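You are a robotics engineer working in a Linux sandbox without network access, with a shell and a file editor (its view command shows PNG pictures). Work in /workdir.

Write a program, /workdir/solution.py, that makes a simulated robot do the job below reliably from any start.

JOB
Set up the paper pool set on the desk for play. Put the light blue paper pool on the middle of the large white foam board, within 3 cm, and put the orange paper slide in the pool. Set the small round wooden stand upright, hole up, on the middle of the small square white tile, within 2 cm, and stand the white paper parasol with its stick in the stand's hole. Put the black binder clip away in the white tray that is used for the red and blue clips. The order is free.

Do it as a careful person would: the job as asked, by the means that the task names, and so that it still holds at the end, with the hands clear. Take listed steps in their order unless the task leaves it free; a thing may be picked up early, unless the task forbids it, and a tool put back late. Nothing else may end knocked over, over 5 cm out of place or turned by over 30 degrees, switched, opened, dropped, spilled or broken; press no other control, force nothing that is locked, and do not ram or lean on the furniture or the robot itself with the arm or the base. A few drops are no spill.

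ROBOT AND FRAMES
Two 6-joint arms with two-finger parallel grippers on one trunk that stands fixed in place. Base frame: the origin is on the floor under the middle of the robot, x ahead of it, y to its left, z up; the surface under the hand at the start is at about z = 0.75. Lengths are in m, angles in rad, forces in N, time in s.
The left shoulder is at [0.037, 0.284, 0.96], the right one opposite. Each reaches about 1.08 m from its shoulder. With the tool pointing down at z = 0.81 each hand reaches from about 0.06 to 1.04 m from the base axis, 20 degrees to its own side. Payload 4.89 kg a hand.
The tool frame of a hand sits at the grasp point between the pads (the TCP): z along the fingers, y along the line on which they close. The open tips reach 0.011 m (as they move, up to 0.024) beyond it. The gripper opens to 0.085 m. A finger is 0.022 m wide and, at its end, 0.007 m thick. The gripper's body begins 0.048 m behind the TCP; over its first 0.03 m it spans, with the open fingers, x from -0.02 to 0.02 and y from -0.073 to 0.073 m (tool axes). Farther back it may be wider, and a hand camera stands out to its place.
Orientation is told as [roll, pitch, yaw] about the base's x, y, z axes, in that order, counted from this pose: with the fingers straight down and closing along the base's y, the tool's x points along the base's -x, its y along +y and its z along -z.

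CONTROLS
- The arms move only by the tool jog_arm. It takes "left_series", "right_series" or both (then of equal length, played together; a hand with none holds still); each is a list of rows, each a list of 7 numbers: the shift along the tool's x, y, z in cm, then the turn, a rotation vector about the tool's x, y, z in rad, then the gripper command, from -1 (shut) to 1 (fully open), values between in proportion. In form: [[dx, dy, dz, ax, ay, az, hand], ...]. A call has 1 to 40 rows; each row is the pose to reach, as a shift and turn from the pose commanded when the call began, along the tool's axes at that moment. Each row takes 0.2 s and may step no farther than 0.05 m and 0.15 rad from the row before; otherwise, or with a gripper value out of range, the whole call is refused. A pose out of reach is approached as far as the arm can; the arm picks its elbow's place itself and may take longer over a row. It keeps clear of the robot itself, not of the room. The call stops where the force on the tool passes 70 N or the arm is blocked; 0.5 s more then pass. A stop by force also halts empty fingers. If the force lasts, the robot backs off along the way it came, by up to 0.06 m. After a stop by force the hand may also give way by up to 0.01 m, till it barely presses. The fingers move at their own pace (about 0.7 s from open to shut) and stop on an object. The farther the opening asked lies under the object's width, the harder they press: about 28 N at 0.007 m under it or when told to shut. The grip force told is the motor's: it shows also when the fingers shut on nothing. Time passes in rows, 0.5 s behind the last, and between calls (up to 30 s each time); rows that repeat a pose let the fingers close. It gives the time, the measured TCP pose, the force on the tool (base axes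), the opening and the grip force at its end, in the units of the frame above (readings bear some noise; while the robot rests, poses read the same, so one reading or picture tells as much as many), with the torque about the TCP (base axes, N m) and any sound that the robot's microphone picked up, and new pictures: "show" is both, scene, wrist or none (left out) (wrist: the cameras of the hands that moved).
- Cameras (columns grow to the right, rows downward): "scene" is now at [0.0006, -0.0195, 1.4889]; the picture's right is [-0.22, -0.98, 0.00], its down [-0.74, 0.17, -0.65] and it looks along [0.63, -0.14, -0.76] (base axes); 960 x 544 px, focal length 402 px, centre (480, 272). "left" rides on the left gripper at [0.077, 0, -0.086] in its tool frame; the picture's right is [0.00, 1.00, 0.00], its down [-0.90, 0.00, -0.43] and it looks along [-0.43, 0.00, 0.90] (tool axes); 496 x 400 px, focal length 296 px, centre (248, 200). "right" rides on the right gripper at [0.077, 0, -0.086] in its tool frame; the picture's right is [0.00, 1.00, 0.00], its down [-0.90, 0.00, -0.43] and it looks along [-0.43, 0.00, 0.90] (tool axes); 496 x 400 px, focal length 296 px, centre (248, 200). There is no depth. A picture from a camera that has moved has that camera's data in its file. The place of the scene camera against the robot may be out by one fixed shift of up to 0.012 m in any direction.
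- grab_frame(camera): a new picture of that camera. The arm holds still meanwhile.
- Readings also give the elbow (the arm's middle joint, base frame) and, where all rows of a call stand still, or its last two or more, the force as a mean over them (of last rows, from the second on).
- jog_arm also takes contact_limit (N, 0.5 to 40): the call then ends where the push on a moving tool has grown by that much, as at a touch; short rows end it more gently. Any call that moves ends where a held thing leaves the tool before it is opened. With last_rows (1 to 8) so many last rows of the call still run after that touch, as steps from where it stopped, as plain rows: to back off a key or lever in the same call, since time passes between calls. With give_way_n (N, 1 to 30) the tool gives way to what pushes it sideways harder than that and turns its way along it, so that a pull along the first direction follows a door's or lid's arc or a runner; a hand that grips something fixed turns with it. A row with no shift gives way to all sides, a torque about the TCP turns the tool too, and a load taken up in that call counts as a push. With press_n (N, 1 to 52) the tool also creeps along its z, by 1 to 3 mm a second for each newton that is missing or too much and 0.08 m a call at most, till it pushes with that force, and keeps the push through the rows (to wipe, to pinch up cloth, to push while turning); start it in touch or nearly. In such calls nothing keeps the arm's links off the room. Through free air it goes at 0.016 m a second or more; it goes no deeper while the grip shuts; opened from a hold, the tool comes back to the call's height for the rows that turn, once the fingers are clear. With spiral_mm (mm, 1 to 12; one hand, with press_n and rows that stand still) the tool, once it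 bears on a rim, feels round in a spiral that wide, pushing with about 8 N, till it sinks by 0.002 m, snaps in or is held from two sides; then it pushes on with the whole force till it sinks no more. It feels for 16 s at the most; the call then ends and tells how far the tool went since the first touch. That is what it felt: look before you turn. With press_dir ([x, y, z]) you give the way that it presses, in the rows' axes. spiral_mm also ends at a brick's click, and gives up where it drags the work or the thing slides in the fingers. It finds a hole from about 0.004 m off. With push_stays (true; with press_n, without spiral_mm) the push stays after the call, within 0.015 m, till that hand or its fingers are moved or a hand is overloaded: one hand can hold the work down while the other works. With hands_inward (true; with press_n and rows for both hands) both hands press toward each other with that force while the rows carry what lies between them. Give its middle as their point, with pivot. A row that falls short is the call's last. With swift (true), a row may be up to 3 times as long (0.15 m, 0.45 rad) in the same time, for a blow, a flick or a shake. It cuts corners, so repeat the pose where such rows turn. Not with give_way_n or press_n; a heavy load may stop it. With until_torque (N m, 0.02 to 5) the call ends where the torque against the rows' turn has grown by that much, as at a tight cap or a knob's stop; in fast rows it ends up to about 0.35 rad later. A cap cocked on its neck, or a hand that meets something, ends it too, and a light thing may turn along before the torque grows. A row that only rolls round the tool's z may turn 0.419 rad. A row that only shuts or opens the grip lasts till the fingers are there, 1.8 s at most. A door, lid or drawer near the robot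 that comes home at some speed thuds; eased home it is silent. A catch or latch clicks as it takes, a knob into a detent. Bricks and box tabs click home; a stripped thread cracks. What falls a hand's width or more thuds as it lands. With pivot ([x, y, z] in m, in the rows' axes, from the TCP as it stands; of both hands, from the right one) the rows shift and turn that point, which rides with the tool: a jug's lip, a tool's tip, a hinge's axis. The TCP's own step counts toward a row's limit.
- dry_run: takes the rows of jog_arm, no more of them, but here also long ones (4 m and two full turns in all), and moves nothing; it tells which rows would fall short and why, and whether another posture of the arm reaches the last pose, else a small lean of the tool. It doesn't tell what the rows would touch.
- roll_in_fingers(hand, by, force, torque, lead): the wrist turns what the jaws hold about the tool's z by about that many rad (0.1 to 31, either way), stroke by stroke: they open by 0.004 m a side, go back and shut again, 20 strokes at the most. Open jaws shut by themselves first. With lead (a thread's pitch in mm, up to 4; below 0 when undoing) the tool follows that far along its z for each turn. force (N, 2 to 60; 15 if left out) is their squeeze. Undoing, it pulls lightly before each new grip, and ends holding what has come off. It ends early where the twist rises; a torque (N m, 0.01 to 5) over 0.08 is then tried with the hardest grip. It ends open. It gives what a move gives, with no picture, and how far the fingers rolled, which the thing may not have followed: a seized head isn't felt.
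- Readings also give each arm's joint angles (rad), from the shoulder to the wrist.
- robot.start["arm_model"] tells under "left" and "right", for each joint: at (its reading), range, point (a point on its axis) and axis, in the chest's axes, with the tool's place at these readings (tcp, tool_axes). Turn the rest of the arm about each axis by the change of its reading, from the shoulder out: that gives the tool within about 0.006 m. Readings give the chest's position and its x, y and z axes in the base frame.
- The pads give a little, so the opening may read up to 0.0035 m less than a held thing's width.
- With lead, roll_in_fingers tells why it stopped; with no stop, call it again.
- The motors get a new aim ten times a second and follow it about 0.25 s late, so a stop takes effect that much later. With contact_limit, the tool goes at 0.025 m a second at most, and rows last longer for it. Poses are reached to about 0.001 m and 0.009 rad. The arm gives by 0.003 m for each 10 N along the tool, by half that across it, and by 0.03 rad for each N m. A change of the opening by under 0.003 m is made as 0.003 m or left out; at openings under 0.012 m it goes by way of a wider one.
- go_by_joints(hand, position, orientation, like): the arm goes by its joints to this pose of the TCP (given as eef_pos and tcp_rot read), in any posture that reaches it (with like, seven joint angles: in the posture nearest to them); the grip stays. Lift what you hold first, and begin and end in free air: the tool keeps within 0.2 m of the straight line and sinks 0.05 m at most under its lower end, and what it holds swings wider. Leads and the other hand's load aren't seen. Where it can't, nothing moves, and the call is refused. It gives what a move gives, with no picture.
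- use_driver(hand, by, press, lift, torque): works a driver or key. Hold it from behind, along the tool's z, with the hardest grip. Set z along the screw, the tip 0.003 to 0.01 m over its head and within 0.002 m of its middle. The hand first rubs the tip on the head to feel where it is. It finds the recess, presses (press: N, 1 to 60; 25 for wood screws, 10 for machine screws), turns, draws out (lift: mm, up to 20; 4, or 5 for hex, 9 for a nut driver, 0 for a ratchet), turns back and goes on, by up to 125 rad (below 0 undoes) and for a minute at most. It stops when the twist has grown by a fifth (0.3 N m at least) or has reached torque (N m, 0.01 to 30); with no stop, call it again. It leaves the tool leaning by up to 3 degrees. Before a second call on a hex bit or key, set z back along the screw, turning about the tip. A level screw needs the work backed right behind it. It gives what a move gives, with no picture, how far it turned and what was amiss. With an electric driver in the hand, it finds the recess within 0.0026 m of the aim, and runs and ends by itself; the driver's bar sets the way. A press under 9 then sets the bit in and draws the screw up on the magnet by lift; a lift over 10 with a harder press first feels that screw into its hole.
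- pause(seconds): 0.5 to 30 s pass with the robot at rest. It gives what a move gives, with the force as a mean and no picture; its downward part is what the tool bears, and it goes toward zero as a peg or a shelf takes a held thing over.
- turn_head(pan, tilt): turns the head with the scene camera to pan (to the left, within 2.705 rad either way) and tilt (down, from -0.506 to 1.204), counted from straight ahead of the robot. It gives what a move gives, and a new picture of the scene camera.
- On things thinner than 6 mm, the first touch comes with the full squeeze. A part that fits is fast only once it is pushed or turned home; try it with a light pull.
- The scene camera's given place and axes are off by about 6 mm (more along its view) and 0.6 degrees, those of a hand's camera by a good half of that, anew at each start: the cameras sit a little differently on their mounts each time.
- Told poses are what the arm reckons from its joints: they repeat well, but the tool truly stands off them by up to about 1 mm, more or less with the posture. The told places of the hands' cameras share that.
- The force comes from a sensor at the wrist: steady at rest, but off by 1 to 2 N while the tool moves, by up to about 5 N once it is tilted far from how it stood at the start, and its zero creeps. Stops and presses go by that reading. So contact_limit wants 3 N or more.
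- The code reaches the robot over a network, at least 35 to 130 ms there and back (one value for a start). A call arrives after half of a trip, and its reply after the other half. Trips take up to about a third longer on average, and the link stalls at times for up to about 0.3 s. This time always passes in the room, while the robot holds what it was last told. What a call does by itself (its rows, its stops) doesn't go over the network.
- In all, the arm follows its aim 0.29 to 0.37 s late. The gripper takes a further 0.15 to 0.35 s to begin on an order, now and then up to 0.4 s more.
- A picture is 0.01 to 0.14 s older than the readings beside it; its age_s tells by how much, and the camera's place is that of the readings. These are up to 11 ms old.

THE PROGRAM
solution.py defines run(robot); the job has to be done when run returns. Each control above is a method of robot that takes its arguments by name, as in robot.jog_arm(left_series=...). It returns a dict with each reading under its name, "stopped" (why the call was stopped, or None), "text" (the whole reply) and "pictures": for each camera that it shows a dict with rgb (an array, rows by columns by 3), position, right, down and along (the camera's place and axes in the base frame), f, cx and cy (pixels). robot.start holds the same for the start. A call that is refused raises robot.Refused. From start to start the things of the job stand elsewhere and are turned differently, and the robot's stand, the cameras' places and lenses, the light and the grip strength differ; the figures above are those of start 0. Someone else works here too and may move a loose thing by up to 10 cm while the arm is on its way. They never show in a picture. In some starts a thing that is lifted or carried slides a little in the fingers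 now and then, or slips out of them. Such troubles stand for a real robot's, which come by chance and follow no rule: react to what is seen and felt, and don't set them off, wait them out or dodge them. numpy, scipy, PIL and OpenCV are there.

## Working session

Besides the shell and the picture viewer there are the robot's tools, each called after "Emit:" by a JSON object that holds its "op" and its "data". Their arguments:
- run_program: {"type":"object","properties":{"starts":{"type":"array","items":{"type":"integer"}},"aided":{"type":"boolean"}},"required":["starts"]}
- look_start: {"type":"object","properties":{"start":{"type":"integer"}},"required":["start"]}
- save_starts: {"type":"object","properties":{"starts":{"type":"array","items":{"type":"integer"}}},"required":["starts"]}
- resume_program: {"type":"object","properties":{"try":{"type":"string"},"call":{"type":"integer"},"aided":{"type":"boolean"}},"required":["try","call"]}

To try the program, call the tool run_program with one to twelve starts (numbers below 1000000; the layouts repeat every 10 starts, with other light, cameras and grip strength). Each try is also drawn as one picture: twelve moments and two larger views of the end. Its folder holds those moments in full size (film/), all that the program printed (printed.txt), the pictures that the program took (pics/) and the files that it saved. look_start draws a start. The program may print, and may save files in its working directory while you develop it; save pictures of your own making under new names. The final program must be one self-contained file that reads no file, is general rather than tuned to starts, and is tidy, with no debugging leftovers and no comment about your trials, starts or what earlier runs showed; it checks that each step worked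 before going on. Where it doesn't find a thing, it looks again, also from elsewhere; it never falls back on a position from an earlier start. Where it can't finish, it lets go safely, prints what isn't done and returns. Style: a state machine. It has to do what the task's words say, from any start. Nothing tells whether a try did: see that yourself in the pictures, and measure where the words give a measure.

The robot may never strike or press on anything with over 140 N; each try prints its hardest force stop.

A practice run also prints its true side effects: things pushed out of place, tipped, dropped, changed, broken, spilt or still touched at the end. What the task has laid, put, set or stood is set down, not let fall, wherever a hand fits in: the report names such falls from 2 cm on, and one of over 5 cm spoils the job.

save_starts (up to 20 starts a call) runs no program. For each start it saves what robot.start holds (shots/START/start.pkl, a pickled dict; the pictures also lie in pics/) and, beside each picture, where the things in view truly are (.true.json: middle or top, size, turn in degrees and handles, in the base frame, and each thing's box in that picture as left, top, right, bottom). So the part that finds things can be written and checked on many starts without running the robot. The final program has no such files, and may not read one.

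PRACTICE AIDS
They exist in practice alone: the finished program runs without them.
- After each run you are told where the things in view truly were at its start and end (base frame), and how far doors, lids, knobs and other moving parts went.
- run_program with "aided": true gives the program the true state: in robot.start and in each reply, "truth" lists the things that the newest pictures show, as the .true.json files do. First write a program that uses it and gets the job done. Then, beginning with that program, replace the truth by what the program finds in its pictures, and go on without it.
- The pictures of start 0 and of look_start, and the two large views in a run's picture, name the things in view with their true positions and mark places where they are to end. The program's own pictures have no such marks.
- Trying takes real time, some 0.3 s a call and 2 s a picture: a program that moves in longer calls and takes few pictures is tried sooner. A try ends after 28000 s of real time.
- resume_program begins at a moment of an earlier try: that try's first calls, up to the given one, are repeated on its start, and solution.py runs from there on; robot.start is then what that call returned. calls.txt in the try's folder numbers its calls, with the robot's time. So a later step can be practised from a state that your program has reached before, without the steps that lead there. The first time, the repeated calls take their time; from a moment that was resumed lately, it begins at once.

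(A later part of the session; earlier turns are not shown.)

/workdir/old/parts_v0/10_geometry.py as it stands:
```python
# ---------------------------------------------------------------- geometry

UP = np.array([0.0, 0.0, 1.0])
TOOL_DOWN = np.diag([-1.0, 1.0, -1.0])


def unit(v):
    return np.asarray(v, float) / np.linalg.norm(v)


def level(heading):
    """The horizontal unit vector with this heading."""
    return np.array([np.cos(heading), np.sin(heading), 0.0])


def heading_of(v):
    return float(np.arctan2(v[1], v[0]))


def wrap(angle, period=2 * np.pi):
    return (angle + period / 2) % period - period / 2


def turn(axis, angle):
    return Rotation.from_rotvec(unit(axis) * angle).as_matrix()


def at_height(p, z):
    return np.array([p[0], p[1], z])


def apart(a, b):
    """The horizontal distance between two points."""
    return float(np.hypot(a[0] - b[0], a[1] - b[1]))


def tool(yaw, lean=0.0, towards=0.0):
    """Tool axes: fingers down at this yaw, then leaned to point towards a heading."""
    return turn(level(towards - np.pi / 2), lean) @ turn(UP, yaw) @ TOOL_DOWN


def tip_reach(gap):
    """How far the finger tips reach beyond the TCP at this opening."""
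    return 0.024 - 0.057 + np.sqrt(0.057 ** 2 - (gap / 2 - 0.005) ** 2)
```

Emit:
{"op": "run_program", "data": {"starts": [101,204,308], "aided": true}}

```text
start 101: the program ran to its end; ended at 298 s after 143 calls; force stops 0; side effects: none; picture: runs/007_start101/film.png
truly, at the start (base frame, m): binder clip middle [0.751, 0.109, 0.758], turned -130.0 degrees; clip tray middle [0.417, -0.365, 0.761], turned 91.0 degrees; paper pool middle [0.911, 0.144, 0.767], turned -6.0 degrees; foam base board top [0.53, 0.05, 0.755], turned -90.0 degrees; paper slide middle [0.756, -0.037, 0.761], its own corners [[0.7, 0.008, 0.758], [0.685, -0.027, 0.758], [0.794, -0.068, 0.75], [0.805, -0.043, 0.75]], 75% lying open; wooden parasol stand middle [0.73, -0.306, 0.763], turned -106.0 degrees; drip tile middle [0.666, -0.174, 0.753], turned 39.0 degrees; paper parasol middle [0.862, -0.226, 0.774], turned -75.0 degrees; parasol stand hole top [0.73, -0.306, 0.754], turned -106.0 degrees; blue binder clip upper wire middle [0.417, -0.334, 0.77], turned to -0.0 degrees (shut 0.0, open 160.0); red binder clip upper wire middle [0.417, -0.414, 0.77], turned to -0.0 degrees (shut 0.0, open 160.0); blue binder clip jaw middle [0.414, -0.342, 0.762], turned to -0.0 degrees (shut 0.0, open 38.0); binder clip middle [0.415, -0.34, 0.762], turned 70.0 degrees; blue binder clip lower wire middle [0.419, -0.329, 0.755], turned to -0.0 degrees (shut 0.0, open 160.0); red binder clip jaw middle [0.42, -0.422, 0.762], turned to -0.0 degrees (shut 0.0, open 38.0); binder clip middle [0.419, -0.42, 0.762], turned 105.0 degrees
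truly, at the end (base frame, m): binder clip middle [0.417, -0.384, 0.762], turned 91.0 degrees; clip tray middle [0.417, -0.365, 0.761], turned 91.0 degrees; paper pool middle [0.526, 0.048, 0.772], turned -90.0 degrees; foam base board top [0.53, 0.05, 0.755], turned -90.0 degrees; paper slide middle [0.509, 0.045, 0.767], its own corners [[0.527, 0.114, 0.764], [0.488, 0.113, 0.764], [0.496, -0.002, 0.756], [0.524, -0.002, 0.756]], 70% lying open; wooden parasol stand middle [0.667, -0.176, 0.769], turned -107.0 degrees; drip tile middle [0.666, -0.174, 0.753], turned 39.0 degrees; paper parasol middle [0.666, -0.175, 0.817], turned -47.0 degrees; parasol stand hole top [0.667, -0.176, 0.76], turned -107.0 degrees; red binder clip jaw middle [0.42, -0.422, 0.762], turned to -0.0 degrees (shut 0.0, open 38.0); red binder clip upper wire middle [0.417, -0.414, 0.77], turned to -0.0 degrees (shut 0.0, open 160.0); binder clip middle [0.419, -0.42, 0.762], turned 105.0 degrees; red binder clip lower wire middle [0.416, -0.409, 0.755], turned to -0.0 degrees (shut 0.0, open 160.0); black binder clip jaw middle [0.417, -0.386, 0.762], turned to -0.0 degrees (shut 0.0, open 38.0); paper swim ring middle [0.68, -0.485, 0.75], its own corners [[0.669, -0.474, 0.75], [0.669, -0.496, 0.75], [0.691, -0.496, 0.75], [0.691, -0.474, 0.75]], 100% lying open; blue binder clip jaw middle [0.414, -0.342, 0.762], turned to -0.0 degrees (shut 0.0, open 38.0)
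truly, parts that move: blue binder clip upper wire turns from 0 (shut) to 160 (open) degrees: -0 at the start, -0 to -0 on the way, -0 at the end; red binder clip upper wire turns from 0 (shut) to 160 (open) degrees: -0 at the start, -0 to -0 on the way, -0 at the end; blue binder clip jaw turns from 0 (shut) to 38 (open) degrees: -0 at the start, -0 to -0 on the way, -0 at the end; blue binder clip lower wire turns from 0 (shut) to 160 (open) degrees: -0 at the start, -0 to -0 on the way, -0 at the end; red binder clip jaw turns from 0 (shut) to 38 (open) degrees: -0 at the start, -0 to -0 on the way, -0 at the end; red binder clip lower wire turns from 0 (shut) to 160 (open) degrees: -0 at the start, -0 to -0 on the way, -0 at the end; black binder clip jaw turns from 0 (shut) to 38 (open) degrees: -0 at the start, -0 to -0 on the way, -0 at the end; black binder clip upper wire turns from 0 (shut) to 160 (open) degrees: -0 at the start, -0 to -0 on the way, -0 at the end
done: put the pool on the middle of the board
done: put the slide in the pool
done: put the black clip in the tray
done: set the stand upright on the middle of the tile
done: stand the parasol in the stand's hole

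start 204: the program ran to its end; ended at 287 s after 143 calls; force stops 0; side effects: none; picture: runs/007_start204/film.png
truly, at the start (base frame, m): binder clip middle [0.879, 0.051, 0.758], turned -147.0 degrees; clip tray middle [0.538, -0.283, 0.761], turned -22.0 degrees; paper pool middle [0.802, 0.209, 0.767], turned -23.0 degrees; foam base board top [0.58, 0.1, 0.755], turned -90.0 degrees; paper slide middle [0.806, 0.013, 0.761], its own corners [[0.75, 0.058, 0.758], [0.735, 0.023, 0.758], [0.844, -0.018, 0.75], [0.855, 0.007, 0.75]], 75% lying open; wooden parasol stand middle [0.734, -0.057, 0.763], turned 96.0 degrees; drip tile middle [0.495, -0.089, 0.753], turned -86.0 degrees; paper parasol middle [0.912, -0.176, 0.774], turned -75.0 degrees; parasol stand hole top [0.734, -0.057, 0.754], turned 96.0 degrees; paper swim ring middle [0.735, -0.365, 0.75], its own corners [[0.724, -0.354, 0.75], [0.724, -0.376, 0.75], [0.746, -0.376, 0.75], [0.746, -0.354, 0.75]], 100% lying open; blue binder clip upper wire middle [0.567, -0.295, 0.77], turned to -0.0 degrees (shut 0.0, open 160.0); blue binder clip jaw middle [0.56, -0.29, 0.762], turned to -0.0 degrees (shut 0.0, open 38.0); blue binder clip lower wire middle [0.571, -0.299, 0.755], turned to -0.0 degrees (shut 0.0, open 160.0); binder clip middle [0.562, -0.291, 0.762], turned -43.0 degrees; paper swim ring middle [0.73, -0.435, 0.75], its own corners [[0.719, -0.424, 0.75], [0.719, -0.446, 0.75], [0.741, -0.446, 0.75], [0.741, -0.425, 0.75]], 100% lying open; red binder clip jaw middle [0.484, -0.263, 0.762], turned to -0.0 degrees (shut 0.0, open 38.0)
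truly, at the end (base frame, m): binder clip middle [0.524, -0.276, 0.762], turned -7.0 degrees; clip tray middle [0.538, -0.283, 0.761], turned -22.0 degrees; paper pool middle [0.581, 0.101, 0.772], turned -91.0 degrees; foam base board top [0.581, 0.1, 0.755], turned -90.0 degrees; paper slide middle [0.598, 0.098, 0.767], its own corners [[0.619, 0.167, 0.764], [0.581, 0.168, 0.764], [0.583, 0.052, 0.756], [0.611, 0.051, 0.756]], 71% lying open; wooden parasol stand middle [0.497, -0.089, 0.769], turned 96.0 degrees; drip tile middle [0.495, -0.089, 0.753], turned -86.0 degrees; paper parasol middle [0.497, -0.095, 0.817], turned -26.0 degrees; parasol stand hole top [0.497, -0.089, 0.76], turned 96.0 degrees; paper swim ring middle [0.73, -0.435, 0.75], its own corners [[0.719, -0.424, 0.75], [0.719, -0.446, 0.75], [0.741, -0.446, 0.75], [0.741, -0.425, 0.75]], 100% lying open; blue binder clip upper wire middle [0.567, -0.295, 0.77], turned to -0.0 degrees (shut 0.0, open 160.0); blue binder clip jaw middle [0.56, -0.29, 0.762], turned to -0.0 degrees (shut 0.0, open 38.0); black binder clip upper wire middle [0.531, -0.276, 0.77], turned to -0.0 degrees (shut 0.0, open 160.0); binder clip middle [0.562, -0.291, 0.762], turned -43.0 degrees; black binder clip jaw middle [0.522, -0.275, 0.762], turned to -0.0 degrees (shut 0.0, open 38.0); red binder clip upper wire middle [0.493, -0.265, 0.77], turned to -0.0 degrees (shut 0.0, open 160.0)
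truly, parts that move: blue binder clip upper wire turns from 0 (shut) to 160 (open) degrees: -0 at the start, -0 to -0 on the way, -0 at the end; blue binder clip jaw turns from 0 (shut) to 38 (open) degrees: -0 at the start, -0 to -0 on the way, -0 at the end; blue binder clip lower wire turns from 0 (shut) to 160 (open) degrees: -0 at the start, -0 to -0 on the way, -0 at the end; red binder clip jaw turns from 0 (shut) to 38 (open) degrees: -0 at the start, -0 to -0 on the way, -0 at the end; red binder clip upper wire turns from 0 (shut) to 160 (open) degrees: -0 at the start, -0 to -0 on the way, -0 at the end; red binder clip lower wire turns from 0 (shut) to 160 (open) degrees: -0 at the start, -0 to -0 on the way, -0 at the end; black binder clip upper wire turns from 0 (shut) to 160 (open) degrees: -0 at the start, -0 to -0 on the way, -0 at the end; black binder clip jaw turns from 0 (shut) to 38 (open) degrees: -0 at the start, -0 to -0 on the way, -0 at the end
done: put the pool on the middle of the board
done: put the slide in the pool
done: put the black clip in the tray
done: set the stand upright on the middle of the tile
done: stand the parasol in the stand's hole

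start 308: the program ran to its end; ended at 424 s after 197 calls; force stops 0; side effects: none; picture: runs/007_start308/film.png
truly, at the start (base frame, m): clip tray middle [0.464, -0.14, 0.761], turned -76.0 degrees; paper pool middle [0.812, 0.278, 0.767], turned 92.0 degrees; foam base board top [0.53, 0.15, 0.755], turned -90.0 degrees; paper slide middle [0.756, 0.063, 0.761], its own corners [[0.7, 0.108, 0.758], [0.685, 0.073, 0.758], [0.794, 0.032, 0.75], [0.805, 0.057, 0.75]], 75% lying open; wooden parasol stand middle [0.651, -0.16, 0.763], turned 92.0 degrees; drip tile middle [0.594, -0.254, 0.753], turned -172.0 degrees; paper parasol middle [0.862, -0.126, 0.774], turned -75.0 degrees; parasol stand hole top [0.651, -0.16, 0.754], turned 92.0 degrees; paper swim ring middle [0.685, -0.315, 0.75], its own corners [[0.674, -0.304, 0.75], [0.674, -0.326, 0.75], [0.696, -0.326, 0.75], [0.696, -0.304, 0.75]], 100% lying open; foam base board middle [0.53, 0.15, 0.752], turned -90.0 degrees; paper swim ring middle [0.68, -0.385, 0.75], its own corners [[0.669, -0.374, 0.75], [0.669, -0.396, 0.75], [0.691, -0.396, 0.75], [0.691, -0.375, 0.75]], 100% lying open; black binder clip upper wire middle [0.752, -0.212, 0.766], turned to -0.0 degrees (shut 0.0, open 160.0); black binder clip jaw middle [0.744, -0.21, 0.758], turned to -0.0 degrees (shut 0.0, open 38.0); blue binder clip upper wire middle [0.471, -0.171, 0.77], turned to -0.0 degrees (shut 0.0, open 160.0); blue binder clip jaw middle [0.472, -0.162, 0.762], turned to -0.0 degrees (shut 0.0, open 38.0); blue binder clip lower wire middle [0.47, -0.176, 0.755], turned to -0.0 degrees (shut 0.0, open 160.0)
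truly, at the end (base frame, m): clip tray middle [0.464, -0.14, 0.761], turned -76.0 degrees; paper pool middle [0.534, 0.154, 0.772], turned 90.0 degrees; foam base board top [0.53, 0.15, 0.755], turned -90.0 degrees; paper slide middle [0.551, 0.148, 0.767], its own corners [[0.572, 0.216, 0.764], [0.533, 0.217, 0.764], [0.536, 0.101, 0.756], [0.564, 0.1, 0.756]], 75% lying open; wooden parasol stand middle [0.594, -0.251, 0.769], turned 93.0 degrees; drip tile middle [0.594, -0.254, 0.753], turned -172.0 degrees; paper parasol middle [0.593, -0.243, 0.816], turned -47.0 degrees; parasol stand hole top [0.594, -0.251, 0.76], turned 93.0 degrees; craft paper sheet middle [0.765, 0.655, 0.75], its own corners [[0.658, 0.725, 0.751], [0.663, 0.577, 0.75], [0.873, 0.585, 0.75], [0.867, 0.732, 0.75]], 100% lying open; paper swim ring middle [0.68, -0.385, 0.75], its own corners [[0.669, -0.374, 0.75], [0.669, -0.396, 0.75], [0.691, -0.396, 0.75], [0.691, -0.375, 0.75]], 100% lying open; craft paper sheet middle [0.762, 0.485, 0.75], its own corners [[0.661, 0.564, 0.75], [0.653, 0.416, 0.75], [0.863, 0.405, 0.75], [0.871, 0.553, 0.75]], 100% lying open
truly, parts that move: black binder clip upper wire turns from 0 (shut) to 160 (open) degrees: -0 at the start, -0 to -0 on the way, -0 at the end; black binder clip jaw turns from 0 (shut) to 38 (open) degrees: -0 at the start, -0 to -0 on the way, -0 at the end; blue binder clip upper wire turns from 0 (shut) to 160 (open) degrees: -0 at the start, -0 to -0 on the way, -0 at the end; blue binder clip jaw turns from 0 (shut) to 38 (open) degrees: -0 at the start, -0 to -0 on the way, -0 at the end; blue binder clip lower wire turns from 0 (shut) to 160 (open) degrees: -0 at the start, -0 to -0 on the way, -0 at the end;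 red binder clip jaw turns from 0 (shut) to 38 (open) degrees: -0 at the start, -0 to -0 on the way, -0 at the end; red binder clip upper wire turns from 0 (shut) to 160 (open) degrees: -0 at the start, -0 to -0 on the way, -0 at the end; red binder clip lower wire turns from 0 (shut) to 160 (open) degrees: -0 at the start, -0 to -0 on the way, -0 at the end
CARRY: the left arm did not arrive: stopped in row 7 (left hand): the held thing left the tool; the commanded pose is now the measured one
PICK: the parasol is no longer where it was seen
done: put the pool on the middle of the board
done: put the slide in the pool
done: put the black clip in the tray
done: set the stand upright on the middle of the tile
done: stand the parasol in the stand's hole
```

```bash
cd /workdir; ls; ls runs; wc -l parts/*; cat runs/007_start308/log.txt | cut -c1-220
```

```text
__pycache__
dev
old
parts
pics
runs
shots
solution.py
start0
tools_m.py
view
002_start0
003_start0
004_start0
005_start0
006_start0
007_start101
007_start204
007_start308
   25 parts/00_head.py
  101 parts/10_geometry.py
  148 parts/20_arm.py
  138 parts/30_picture.py
  202 parts/40_things.py
   78 parts/50_desk.py
  200 parts/60_steps.py
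   96 parts/65_insert.py
  290 parts/70_job.py
 1278 total
   0.0 cam shifts [array([-1.1, -1.4, -1.3]), array([ 2.7, -2.8, -1.4])]
   0.0 SURVEY 
   6.9    pic 003_right
   6.9      spot  tray 0.92 (0.464 -0.139 0.750)  104 err 0 1
   6.9      spot  tile 0.92 (0.594 -0.252 0.750)    9 err 0 2
   6.9      spot  slide 0.38 (0.766 0.091 0.750)  133 err 6 32
   6.9      spot  black clip 0.88 (0.743 -0.207 0.750)  168 err -3 3 yawerr 3
   6.9      spot  stand 0.52 (0.652 -0.157 0.750)    0 err 1 3
   6.9      spot  parasol 0.37 (0.572 -0.256 0.756)  199 err -264 -121
  12.6    pic 005_right
  12.6      spot  foam board 0.45 (1.019 -0.353 0.750)    0
  12.6      spot  slide 0.54 (0.749 0.073 0.750)  518 err -13 13
  12.6      spot  black clip 0.89 (0.745 -0.210 0.750)  526 err -1 0 yawerr 1
  12.6      spot  stand 0.73 (0.650 -0.160 0.750)    0 err -1 0
  12.6      spot  parasol 0.52 (0.887 -0.114 0.750)   29 err 1 -2
  23.7    pic 008_left
  23.7      spot  pool 0.92 (0.812 0.279 0.750)   92 err -0 1 yawerr 180
  23.7      spot  tile 0.38 (1.055 -0.135 0.750)   49 err 461 119
  23.7      spot  slide 0.82 (0.750 0.067 0.750)  336 err -0 2
  28.5    pic 010_left
  28.5      spot  foam board 0.77 (0.531 0.153 0.750)   90 err 1 3
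  28.5      spot  tray 0.94 (0.465 -0.133 0.750)  104 err 1 7
  28.5      spot  pool 0.40 (0.811 0.294 0.750)   89 err -1 16 yawerr 177
  28.5      spot  slide 0.83 (0.750 0.067 0.750)  337 err -0 1
  28.5 INSPECT pool
  33.2    pic 012_left
  33.2      spot  foam board 0.79 (0.531 0.153 0.750)   90 err 1 3
  33.2      spot pool none
  33.2 PICK pool
  36.5    pic 014_left
  36.5      spot  pool 0.87 (0.812 0.278 0.750)   92 err -0 0 yawerr -180
  36.5      plan left cost 0.86 goal [0.531 0.153 0.755] 
  40.5    pic 016_left
  40.5      still pool 0.92 (0.814 0.277 0.750)   92 err 2 -1 yawerr -180
  43.0       jog#17 left 9 [0.7445, 0.2742, 0.8188] gap 0.03 0.1 F [-0.1, -0.5, -0.2]  
  43.0      feel left 0.6
  43.0    pic 018_left
  43.0      still pool 0.92 (0.813 0.276 0.750)   92 err 1 -2 yawerr 180
  45.4       jog#19 left 8 [0.7462, 0.2732, 0.7884] gap 0.03 0.1 F [0.0, -0.4, 0.0]  
  45.4      feel left 0.7
  45.4    pic 020_left
  45.4      still pool 0.92 (0.813 0.276 0.750)   91 err 1 -2 yawerr 179
  46.8       jog#21 left 1 [0.7459, 0.2731, 0.7886] gap 0.0016 22.7 F [-0.1, -0.3, 0.3]  
  47.7       jog#22 left 1 [0.7459, 0.2731, 0.7886] gap 0.0016 22.2 F [-0.1, -0.5, 0.0]  
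  47.7 CARRY pool
  47.7      lift 0.020
  51.6       jog#24 left 17 [0.6015, 0.2745, 0.8111] gap 0.0 23.4 F [0.3, -0.5, 0.3] stopped in row 7 (left hand): the held thing left the tool; the commanded pose is now the measured one 
  51.6   TROUBLE carry the left arm did not arrive: stopped in row 7 (left hand): the held thing left the tool; the commanded pose is now the measured one
  51.6 RECOVER pool
  51.6 RELEASE pool
  53.0       jog#25 left 1 [0.6015, 0.2746, 0.8109] gap 0.03 0.1 F [0.1, -0.3, -0.1]  
  53.9       jog#26 left 1 [0.6015, 0.2746, 0.8109] gap 0.03 0.1 F [0.6, -0.1, -0.5]  
  55.8 INSPECT pool
  59.9    pic 029_left
  59.9      spot  foam board 0.79 (0.531 0.153 0.750)   90 err 1 3
  59.9      spot pool none
  59.9 PICK pool
  62.7    pic 031_left
  62.7      spot  pool 0.92 (0.750 0.278 0.750)   92 err -1 -1 yawerr -180
  66.2    pic 033_left
  66.2      spot  pool 0.92 (0.749 0.278 0.750)   92 err -2 -1 yawerr -180
  66.2      plan left cost 0.83 goal [0.531 0.153 0.755] 
  72.0    pic 035_left
  72.0      still pool 0.86 (0.752 0.277 0.750)   92 err 1 -2 yawerr 180
  74.6       jog#36 left 9 [0.682, 0.2743, 0.8189] gap 0.0304 0.1 F [0.0, -0.4, 0.2]  
  74.6      feel left 0.7
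  74.6    pic 037_left
  74.6      still pool 0.92 (0.752 0.276 0.750)   92 err 1 -3 yawerr 180
  77.0       jog#38 left 8 [0.6835, 0.2751, 0.7889] gap 0.0304 0.0 F [0.1, 0.0, -0.3]  
  77.0      feel left 0.3
  77.0    pic 039_left
  77.0      still pool 0.92 (0.752 0.276 0.750)   92 err 1 -3 yawerr 180
  78.4       jog#40 left 1 [0.6835, 0.2751, 0.7889] gap 0.0016 22.5 F [0.0, -0.4, -0.1]  
  79.3       jog#41 left 1 [0.6835, 0.2751, 0.7889] gap 0.0016 22.4 F [0.0, -0.3, -0.1]  
  79.3 CARRY pool
  79.3      lift 0.020
  85.1    pic 044_left
  85.1      base there True
  85.1 SET_DOWN pool
  87.1       jog#45 left 5 [0.4625, 0.1527, 0.7937] gap 0.0016 22.6 F [0.0, -0.4, 0.6] stopped in row 5 (left hand): the force on the tool changed by as much as was asked; the commanded pose now lies on the row's line, a
  87.1      feel left 1.0
  87.1 RELEASE pool
  88.4       jog#46 left 1 [0.4625, 0.1527, 0.7937] gap 0.03 0.1 F [0.4, -0.5, 0.4]  
  89.3       jog#47 left 1 [0.4625, 0.1527, 0.7937] gap 0.03 0.2 F [-0.1, -0.2, 0.4]  
  91.2 INSPECT pool
  94.7    pic 050_left
  94.7      spot  foam board 0.63 (0.532 0.152 0.750)   90 err 2 2
  94.7      spot  pool 0.90 (0.534 0.154 0.755)   90 err -0 0 yawerr -180
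  94.7 INSPECT slide
  96.9    pic 052_left
  96.9      spot  pool 0.92 (0.534 0.154 0.755)   90 err -0 -0 yawerr -180
  96.9      spot slide none
  96.9 PICK slide
  99.7    pic 054_left
  99.7      spot  slide 0.72 (0.750 0.066 0.750)  336 err -1 1
  99.7      plan left cost 0.90 goal [0.55  0.154 0.756] 
 103.7    pic 056_left
 103.7      still slide 0.85 (0.751 0.066 0.750)  338 err 0 1
 106.2       jog#57 left 9 [0.7362, 0.03, 0.8109] gap 0.0196 0.1 F [-1.3, -0.8, -1.7]  
 106.2      feel left 0.3
 106.2    pic 058_left
 106.2      still slide 0.87 (0.749 0.063 0.750)  336 err -2 -3
 108.7       jog#59 left 8 [0.7455, 0.0425, 0.7846] gap 0.0196 0.1 F [-2.0, -1.1, -1.4]  
 108.7      feel left 1.1
 108.7    pic 060_left
 108.7      still slide 0.52 (0.752 0.068 0.750)  339 err 2 3
 110.0       jog#61 left 1 [0.7455, 0.0424, 0.7847] gap 0.0012 28.0 F [-2.0, -0.9, -1.5]  
 110.9       jog#62 left 1 [0.7455, 0.0424, 0.7847] gap 0.0012 29.1 F [-1.8, -1.3, -1.3]  
 110.9 CARRY slide
 110.9      lift 0.048
 120.8    pic 065_left
 120.8      base there True
 120.8 SET_DOWN slide
 123.7       jog#66 left 11 [0.5254, 0.1486, 0.7916] gap 0.0012 29.0 F [1.6, -1.2, -0.4]  
 123.7      feel left 0.5
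 123.7 RELEASE slide
 125.0       jog#67 left 1 [0.5253, 0.1487, 0.7916] gap 0.0204 0.0 F [1.3, -1.5, -0.2]  
 125.9       jog#68 left 1 [0.5253, 0.1487, 0.7916] gap 0.0204 0.0 F [1.3, -1.6, -0.3]  
 127.8 INSPECT slide
 131.9    pic 071_left
 131.9      spot  pool 0.92 (0.534 0.153 0.755)   90 err -0 -1 yawerr -180
 131.9      spot  slide 0.91 (0.552 0.153 0.756)  269 err 1 -1
 131.9 INSPECT black clip
 135.2    pic 073_left
 135.2      spot  tray 0.91 (0.466 -0.138 0.750)  104 err 2 2
 135.2      spot black clip none
 135.2 PICK black clip
 145.0    pic 076_right
 145.0      spot  black clip 0.88 (0.744 -0.209 0.750)  526 err -2 1 yawerr 1
 145.0      plan right cost 2.24 goal [ 0.462 -0.123  0.754] 
 148.4    pic 078_right
 148.4      still black clip 0.92 (0.743 -0.209 0.750)  526 err -3 1 yawerr 1
 151.0       jog#79 right 9 [0.7438, -0.2087, 0.806] gap 0.0444 0.0 F [0.2, 0.5, 0.6]  
 151.0      feel left 0.6
 151.0    pic 080_right
 151.0      still black clip 0.91 (0.743 -0.209 0.750)  527 err -3 1 yawerr 2
 153.4       jog#81 right 8 [0.7435, -0.2088, 0.7761] gap 0.0444 0.1 F [-0.5, 0.2, 0.3]  
 153.4      feel left 0.3
 153.4    pic 082_right
 153.4      still black clip 0.65 (0.742 -0.209 0.750)  523 err -4 1 yawerr -2
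 155.4       jog#83 right 1 [0.7434, -0.2089, 0.7759] gap 0.032 28.7 F [-0.6, 0.5, 0.4]  
 156.3       jog#84 right 1 [0.7434, -0.2088, 0.7759] gap 0.032 28.5 F [-0.3, 0.5, 0.4]  
 156.3 CARRY black clip
 156.3      lift 0.034
 163.1    pic 087_right
 163.1      base there True
 163.1 SET_DOWN black clip
 165.9       jog#88 right 8 [0.4617, -0.1232, 0.7813] gap 0.032 28.6 F [-0.2, 0.4, 1.3] stopped in row 8 (right hand): the force on the tool changed by as much as was asked; the commanded pose now lies on the row's line,
 165.9      feel left 2.4
 165.9 RELEASE black clip
 167.2       jog#89 right 1 [0.4617, -0.1233, 0.7813] gap 0.0444 0.1 F [-0.3, 0.1, 0.5]  
 168.2       jog#90 right 1 [0.4617, -0.1233, 0.7813] gap 0.0444 0.1 F [-0.6, 0.1, 0.4]  
 170.0 INSPECT black clip
 174.5    pic 093_right
 174.5      spot  tray 0.84 (0.465 -0.139 0.750)  104 err 1 1
 174.5      spot  black clip 0.89 (0.463 -0.125 0.754)  119 err -0 1 yawerr 1
 174.5 INSPECT stand
 184.6    pic 096_left
 184.6      spot  tile 0.98 (0.595 -0.251 0.750)    8 err 1 3
 184.6      spot stand none
 184.6 PICK stand
 187.0    pic 098_left
 187.0      spot  stand 0.84 (0.652 -0.159 0.750)    0 err 1 1
 187.0      plan right cost 1.06 goal [ 0.595 -0.251  0.756] 
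 197.4    pic 101_right
 197.4      still stand 0.58 (0.651 -0.159 0.750)    0 err 0 1
 199.8       jog#102 right 8 [0.6509, -0.1594, 0.8147] gap 0.0484 0.1 F [-0.3, 0.2, 0.6]  
 199.8      feel left 0.2
 199.8    pic 103_right
 199.8      still stand 0.53 (0.651 -0.160 0.750)    0 err -0 0
 202.2       jog#104 right 8 [0.6509, -0.1587, 0.7846] gap 0.0484 0.0 F [-0.3, 0.3, 0.6]  
 202.2      feel left 0.6
 202.2    pic 105_right
 202.2      still stand 0.53 (0.651 -0.160 0.750)    0 err 0 0
 203.8       jog#106 right 1 [0.6509, -0.1587, 0.7846] gap 0.0212 29.0 F [-0.5, 0.4, 0.8]  
 204.6       jog#107 right 1 [0.6509, -0.1587, 0.7846] gap 0.0212 29.1 F [-0.4, 0.5, 0.8]  
 204.6 CARRY stand
 204.6      lift 0.020
 208.7    pic 110_right
 208.7      base there True
 208.7 SET_DOWN stand
 211.0       jog#111 right 6 [0.5946, -0.2507, 0.7904] gap 0.0212 28.6 F [-0.8, 0.3, 0.5] stopped in row 6 (right hand): the force on the tool changed by as much as was asked; the commanded pose now lies on the row's lin
 211.0      feel left 0.7
 211.0 RELEASE stand
 212.5       jog#112 right 1 [0.5946, -0.2507, 0.7905] gap 0.048 0.2 F [-0.6, 0.7, 1.0]  
 213.4       jog#113 right 1 [0.5946, -0.2507, 0.7904] gap 0.048 0.1 F [-0.5, 0.6, 0.9]  
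 215.3 INSPECT stand
 224.7    pic 117_left
 224.7      spot  tile 0.78 (0.595 -0.251 0.750)    8 err 1 3
 224.7      spot  stand 0.88 (0.596 -0.250 0.756)    0 err 2 1
 224.7 INSPECT parasol
 224.7    pic 118_left
 224.7      spot  stand 0.89 (0.596 -0.250 0.756)    0 err 2 1
 224.7      sight canopy [-8.4  5. ] 0.07
 224.7 PICK parasol
 235.6    pic 121_right
 235.6      spot parasol none
 240.3    pic 123_right
 240.3      spot parasol none
 245.2    pic 125_right
 245.2      spot  parasol 0.36 (0.885 -0.113 0.750)   28 err -2 -0
 248.7    pic 127_right
 248.7      spot parasol none
 252.9    pic 129_right
 252.9      spot parasol none
 257.6    pic 131_right
 257.6      spot  parasol 0.39 (0.887 -0.114 0.750)   29 err 1 -1
 261.0    pic 133_right
 261.0      spot parasol none
 265.6    pic 135_right
 265.6      spot parasol none
 270.2    pic 137_right
 274.9    pic 139_right
 274.9      spot  parasol 0.45 (0.881 -0.107 0.750)   34 err -4 3
 279.0    pic 141_right
 279.0      spot parasol none
 283.7    pic 143_right
 283.7      spot  parasol 0.38 (0.886 -0.114 0.750)   27 err -1 -0
 283.7      plan right cost 1.93 goal [ 0.607 -0.218  0.854] 
 293.7    pic 146_right
 293.7   TROUBLE pick the parasol is no longer where it was seen
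 293.7 RECOVER parasol
 293.7 INSPECT stand
 309.0    pic 150_left
 309.0      spot  tile 0.77 (0.594 -0.251 0.750)    9 err 0 3
 309.0      spot  stand 0.89 (0.595 -0.250 0.756)    0 err 1 1
 309.0 INSPECT parasol
 309.0    pic 151_left
 309.0      spot  stand 0.90 (0.595 -0.250 0.756)    0 err 1 1
 309.0      sight canopy [-10.2   4. ] 0.06
 309.0 PICK parasol
 319.6    pic 154_right
 319.6      spot  parasol 0.45 (0.886 -0.115 0.750)   27 err -1 -2
 319.6      plan right cost 1.92 goal [ 0.607 -0.218  0.854] 
 328.2    pic 157_right
 328.2      still parasol 0.30 (0.886 -0.114 0.750)   27 err -2 -1
 330.7       jog#158 right 8 [0.8424, -0.1353, 0.8155] gap 0.03 0.0 F [-0.1, 0.5, 0.8]  
 330.7      feel left 0.7
 330.7    pic 159_right
 330.7      still parasol 0.42 (0.885 -0.114 0.750)   27 err -2 -1
 333.1       jog#160 right 8 [0.844, -0.1356, 0.7854] gap 0.03 0.1 F [-0.1, 0.4, 0.8]  
 333.1      feel left 0.6
 333.1    pic 161_right
 333.1      still parasol 0.57 (0.885 -0.115 0.750)   27 err -2 -1
 334.7       jog#162 right 1 [0.844, -0.1354, 0.7856] gap 0.0032 24.4 F [0.0, 0.2, 1.2]  
 335.6       jog#163 right 1 [0.844, -0.1354, 0.7856] gap 0.0032 24.1 F [0.0, 0.0, 1.1]  
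 335.6 CARRY parasol
 335.6      lift 0.020
 348.5 INSERT parasol
 355.7    pic 169_left
 362.3    pic 171_left
 362.3      sight beech [-0.9  0.6] 0.77
 362.3      sight beech [ 0.2 -0.1] 0.78
 362.3      sight lilac [1.6 5.5] 0.65
 362.3      sight lilac [8.2 1. ] 0.68
 362.3      offset [-2.6 -7.8  1.4]
 362.3      sight canopy [-0.6  0.5] 0.39
 362.3      sight canopy [-3.5 -3. ] 0.52
 362.3      offset [ 1.   3.3 -1. ]
 366.6    pic 173_left
 373.2    pic 175_left
 373.2      sight beech [ 0.4 -0.1] 0.73
 373.2      sight beech [-1.   0.5] 0.72
 373.2      sight lilac [ 1.2 -0.1] 0.71
 373.2      sight lilac [ 0.4 -0.5] 0.71
 373.2      offset [-0.5 -1.1 -0.7]
 373.2      sight canopy [ 0.6 -0.7] 0.55
 373.2      sight canopy [ 0.  -2.9] 0.48
 373.2      offset [-0.1 -0.6 -2. ]
 380.7       jog#179 right 10 [0.5916, -0.2613, 0.8045] gap 0.0032 24.1 F [2.9, -0.1, 1.1]  
 380.7      feel left 0.6
 380.7    pic 180_left
 380.7      sight beech [-1.1 -0.8] 0.54
 380.7 RELEASE parasol
 382.1       jog#181 right 1 [0.5915, -0.2613, 0.8046] gap 0.03 0.0 F [2.8, 0.0, 0.7]  
 382.9       jog#182 right 1 [0.5915, -0.2613, 0.8046] gap 0.03 0.0 F [2.8, -0.2, 1.0]  
 393.9 INSPECT parasol
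 407.0    pic 187_left
 407.0      spot  stand 0.79 (0.595 -0.249 0.756)    0 err 1 2
 407.0      sight canopy [-8.2 -9.5] 0.47
 407.0 INSPECT pool
 410.3    pic 189_left
 410.3      spot  foam board 0.64 (0.532 0.152 0.750)   90 err 2 2
 410.3      spot  pool 0.91 (0.534 0.154 0.755)   90 err -0 -0 yawerr -180
 410.3 INSPECT slide
 412.5    pic 191_left
 412.5      spot  pool 0.92 (0.534 0.153 0.755)   90 err -0 -1 yawerr -180
 412.5      spot  slide 0.91 (0.553 0.153 0.756)  269 err 1 -1
 412.5 INSPECT black clip
 415.8    pic 193_left
 415.8      spot  tray 0.90 (0.466 -0.137 0.750)  104 err 2 3
 415.8      spot  black clip 0.88 (0.463 -0.123 0.754)  477 err 0 3 yawerr -1
 415.8 INSPECT stand
 418.5    pic 195_left
 418.5      spot  tile 0.58 (0.595 -0.251 0.750)    8 err 1 3
 418.5      spot  stand 0.84 (0.595 -0.250 0.756)    0 err 1 1
 418.5 INSPECT parasol
 418.5    pic 196_left
 418.5      spot  stand 0.84 (0.595 -0.250 0.756)    0 err 1 1
 418.5      sight canopy [-8.2 -9.5] 0.52
 418.5 FINISH parasol
 424.4 END real 654 s, calls 197
```

```bash
cd /workdir; cat parts/00_head.py parts/10_geometry.py parts/20_arm.py
```

```text
"""Sets up the paper pool set: pool on the board, slide in the pool, clip in the
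tray, stand on the tile and parasol in the stand.

Things are found by fitting their known outlines to the pictures of the hand
cameras. A state machine (Job) inspects, picks, carries and sets down each
thing, checks every result by a new look and repeats what is amiss.
"""

from collections import Counter, namedtuple
from enum import Enum, auto

import cv2
import numpy as np
from scipy.spatial.distance import cdist
from scipy.spatial.transform import Rotation

DESK = 0.75
DESK_AREA = np.array([[0.33, -0.6], [1.06, 0.5]])
TRAVEL_HEIGHT = DESK + 0.155


class Trouble(Exception):
    """Something did not go as planned; the state machine decides what comes next."""


# ---------------------------------------------------------------- geometry

X, Y, UP = np.eye(3)
TOOL_DOWN = np.diag([-1.0, 1.0, -1.0])


class Pose(namedtuple("Pose", "p R")):
    """A place and the axes that go with it."""

    def __matmul__(self, other):
        return Pose(self.points(other.p), self.R @ other.R)

    def points(self, local):
        return self.p + local @ self.R.T

    def local(self, points):
        return (points - self.p) @ self.R

    def shifted(self, by):
        return Pose(self.p + by, self.R)

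    def backed(self, distance):
        return self.shifted(-distance * self.R[:, 2])


def unit(v):
    return np.asarray(v, float) / np.linalg.norm(v)


def level(heading):
    """The horizontal unit vector with this heading."""
    return np.array([np.cos(heading), np.sin(heading), 0.0])


def heading_of(v):
    return float(np.arctan2(v[1], v[0]))


def turn(axis, angle):
    return Rotation.from_rotvec(unit(axis) * angle).as_matrix()


def apart(a, b):
    """The horizontal distance between two points."""
    return float(np.hypot(a[0] - b[0], a[1] - b[1]))


def ramp(x, low, high):
    return np.clip((x - low) / (high - low), 0.0, 1.0)


def lattice(*axes):
    return np.stack(np.meshgrid(*axes, indexing="ij"), -1).reshape(-1, len(axes))


def around(count):
    return np.arange(count) * 2 * np.pi / count


def rings(*circles, count=16):
    """Points on (radius, height) circles round the z axis."""
    spokes = np.array([level(heading) for heading in around(count)])
    return np.vstack([radius * spokes + z * UP for radius, z in circles])


def rectangle(length, width, z):
    return lattice([-length / 2, length / 2], [-width / 2, width / 2], [z])


def fence(length, width, *heights):
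    """Points all along the sides of a rectangle, at each of the heights."""
    xs, ys = (np.linspace(-size / 2, size / 2, int(size / 0.007) + 2) for size in (length, width))
    return np.vstack([lattice(xs, ys[[0, -1]], heights), lattice(xs[[0, -1]], ys, heights)])


def mirrored(points):
    return np.vstack([points, np.array(points) * [1, -1, 1]])


def clearance(points, posts):
    """The least gap between points and posts that rise from the desk."""
    above = np.maximum(points[:, 2:] - posts[:, 2], 0)
    return float(np.hypot(cdist(points[:, :2], posts[:, :2]), above).min(initial=1.0))


def headroom(points, posts):
    """How far points must rise to pass over the posts near them."""
    near = cdist(points[:, :2], posts[:, :2]) < 0.02
    return float((posts[:, 2] - points[:, 2:])[near].max(initial=DESK - points[:, 2].min()))


def climb(score, start, steps, rounds=3):
    """Maximise a score of many candidates at once on ever finer grids."""
    best, steps = np.array(start, float), np.array(steps, float)
    for _ in range(rounds):
        trials = best + lattice(*[[0, -s, s, -2 * s, 2 * s] if s else [0] for s in steps])
        scores = score(trials)
        best, steps = trials[np.argmax(scores)], steps / 2
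    return best, float(scores.max())


# ---------------------------------------------------------------- arms

FULL_GAP = 0.085
CAMERA_MOUNT = np.array([0.077, 0.0, -0.086])


def tip_reach(gap):
    """How far the finger tips reach beyond the TCP at this opening."""
    return 0.024 - 0.057 + np.sqrt(0.057 ** 2 - (gap / 2 - 0.005) ** 2)


def hand_body(gap):
    """Points on the fingers, the palm, the camera and the cable plug, in the tool frame."""
    profile = ((0, 0), (0.007, 0), (0.009, 0.016), (0.017, 0.021), (0.028, 0.041), (0.033, 0.07))
    finger = [(x, gap / 2 + out, tip_reach(gap) - back)
              for x in np.linspace(-0.011, 0.011, 5) for out, back in profile]
    return np.vstack([mirrored(finger),
                      rings((0.038, -0.085), (0.04, -0.12), (0.04, -0.16), (0.045, -0.2), count=12),
                      lattice([0.06, 0.095], [-0.02, 0.0, 0.02], [-0.075, -0.11]),
                      lattice([-0.052], [-0.015, 0.0, 0.015], [-0.1, -0.13])])


def viewpoint(target, heading, distance, lean, slant=0.26):
    """The tool pose from which the camera sees a target along a heading.

    The tool leans from the vertical, and the line of sight slants from the tool.
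    """
    R = turn(UP, heading) @ turn(Y, -lean) @ TOOL_DOWN
    sight = np.array([-np.sin(slant), 0.0, np.cos(slant)])
    return Pose(target - R @ (distance * sight + CAMERA_MOUNT), R)


class Arm:
    """One arm: its readings, its reach and its moves in the base frame."""

    def __init__(self, robot, side):
        self.robot, self.side = robot, side
        self.read(robot.start)
        self.jaws_aim = FULL_GAP
        model = robot.start["arm_model"][side]
        points = np.array(model["point"]) + robot.start["chest position"]
        tcp = np.array(model["tcp"]) + robot.start["chest position"]
        across = np.array(model["axis"][1])
        flat = points - np.outer(points @ across, across)
        self.shoulder = points[0]
        self.offset = (points[6] - points[0]) @ across
        self.span = np.linalg.norm(flat[3] - flat[1]) + np.linalg.norm(flat[4] - flat[3])
        self.wrist_link = apart(points[6], points[5])
        self.hand_length = points[5, 2] - tcp[2]
        self.twist_limit = model["range"][6][1] - 0.05
        self.outward = np.sign(self.shoulder[1])
        self.rest = Pose(np.array([0.45, 0.64 * self.outward, DESK + 0.24]), TOOL_DOWN)
        self.camera = HandCamera(self)

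    def read(self, reply):
        axes = Rotation.from_euler("xyz", reply[self.side + "_tcp_rot"]).as_matrix() @ TOOL_DOWN
        self.pose = Pose(np.array(reply[self.side + "_eef_pos"]), axes)
        self.gap = reply[self.side + "_finger_gap"]
        return reply

    def posture(self, pose):
        """The arm plane's heading with the three wrist angles, and the two wrist points."""
        x, y, z = pose.R.T
        outer = pose.p - self.hand_length * z
        radius = max(apart(outer, self.shoulder), 0.15)
        heading = heading_of(outer - self.shoulder) - np.arcsin(self.offset / radius)
        across = level(heading + np.pi / 2)
        link = unit(np.cross(z, across))
        angles = np.array([heading, np.arctan2(link[2], link @ level(heading)),
                           np.arcsin(z @ across), np.arctan2(-y @ link, -x @ link)])
        return angles, outer, outer - self.wrist_link * link - self.offset * across

    @staticmethod
    def axes_of(angles):
        heading, pitch, swing, twist = angles
        return (Rotation.from_euler("ZYX", [heading, -pitch, swing]).as_matrix()
                @ turn(UP, twist) @ TOOL_DOWN)

    def twist(self, pose):
        return self.posture(pose)[0][3]

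    def stretch(self, pose):
        return apart(self.posture(pose)[1], self.shoulder)

    def reaches(self, pose, spare=0.01):
        angles, outer, inner = self.posture(pose)
        return (0.3 < np.linalg.norm(inner - self.shoulder) < self.span - spare
                and abs(angles[2]) < 1.3 and abs(angles[3]) < self.twist_limit
                and min(outer[2], inner[2]) > DESK + 0.115 and outer[0] > 0.22
                and pose.p[1] * self.outward > -0.4)

    def path(self, stops, step):
        """An eased path through poses on which the wrist stays within its range."""
        knots = np.array([np.r_[pose.p, self.posture(pose)[0]] for pose in stops])
        legs = np.diff(knots, axis=0)
        lengths = np.maximum(np.linalg.norm(legs[:, :3], axis=1), np.abs(legs[:, 3:]).sum(1) / 3.3)
        marks = np.r_[0, np.cumsum(lengths + 1e-9)]
        rows = np.arange(int(np.ceil(marks[-1] / step)) + 2)
        pace = np.minimum(1.0, (np.minimum(rows, rows[::-1]) + 1) / 2.5)
        walked = marks[-1] * np.cumsum(pace) / pace.sum()
        states = np.array([np.interp(walked, marks, column) for column in knots.T]).T
        return [Pose(state[:3], self.axes_of(state[3:])) for state in states]

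    def play(self, poses, **options):
        """Send poses as rows; returns why the arm stopped early, or None."""
        grip = 2 * self.jaws_aim / FULL_GAP - 1
        while poses:
            rows = []
            for pose in poses[:40]:
                spin = Rotation.from_matrix(self.pose.R.T @ pose.R).as_rotvec()
                if rows and np.linalg.norm(spin) > 2.6:
                    break
                rows.append([*(100 * self.pose.local(pose.p)).tolist(), *spin.tolist(), grip])
            poses = poses[len(rows):]
            reply = self.read(self.robot.jog_arm(**{self.side + "_series": rows}, **options))
            if reply["stopped"]:
                return reply["stopped"]
        return None

    def move(self, *stops, step=0.02):
        """Move through free air."""
        stopped = self.play(self.path([self.pose, *stops], step) + [stops[-1]])
        if stopped or np.linalg.norm(self.pose.p - stops[-1].p) > 0.015:
            raise Trouble(f"the {self.side} arm did not arrive: {stopped or 'out of reach'}")

    def travel(self, goal):
        """Take the empty hand to a pose, over all that stands on the desk."""
        high = [pose.shifted(max(0, TRAVEL_HEIGHT - pose.p[2]) * UP) for pose in (self.pose, goal)]
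        if np.linalg.norm(goal.p - self.pose.p) > 0.01 or np.abs(goal.R - self.pose.R).max() > 0.05:
            self.move(*high, goal, step=0.04)

    def feel(self, goal, step=0.005):
        """Move slowly until the goal or a touch; returns the distance that was left."""
        rows = int(np.ceil(np.linalg.norm(goal.p - self.pose.p) / step)) + 1
        line = np.linspace(self.pose.p, goal.p, rows + 1)[1:]
        self.play([Pose(p, goal.R) for p in line], contact_limit=3.5)
        return float(np.linalg.norm(goal.p - self.pose.p))

    def jaws(self, gap):
        self.jaws_aim = gap
        self.play([self.pose])
        self.play([self.pose])

    def park(self):
        self.jaws_aim = FULL_GAP
        self.travel(self.rest)
```

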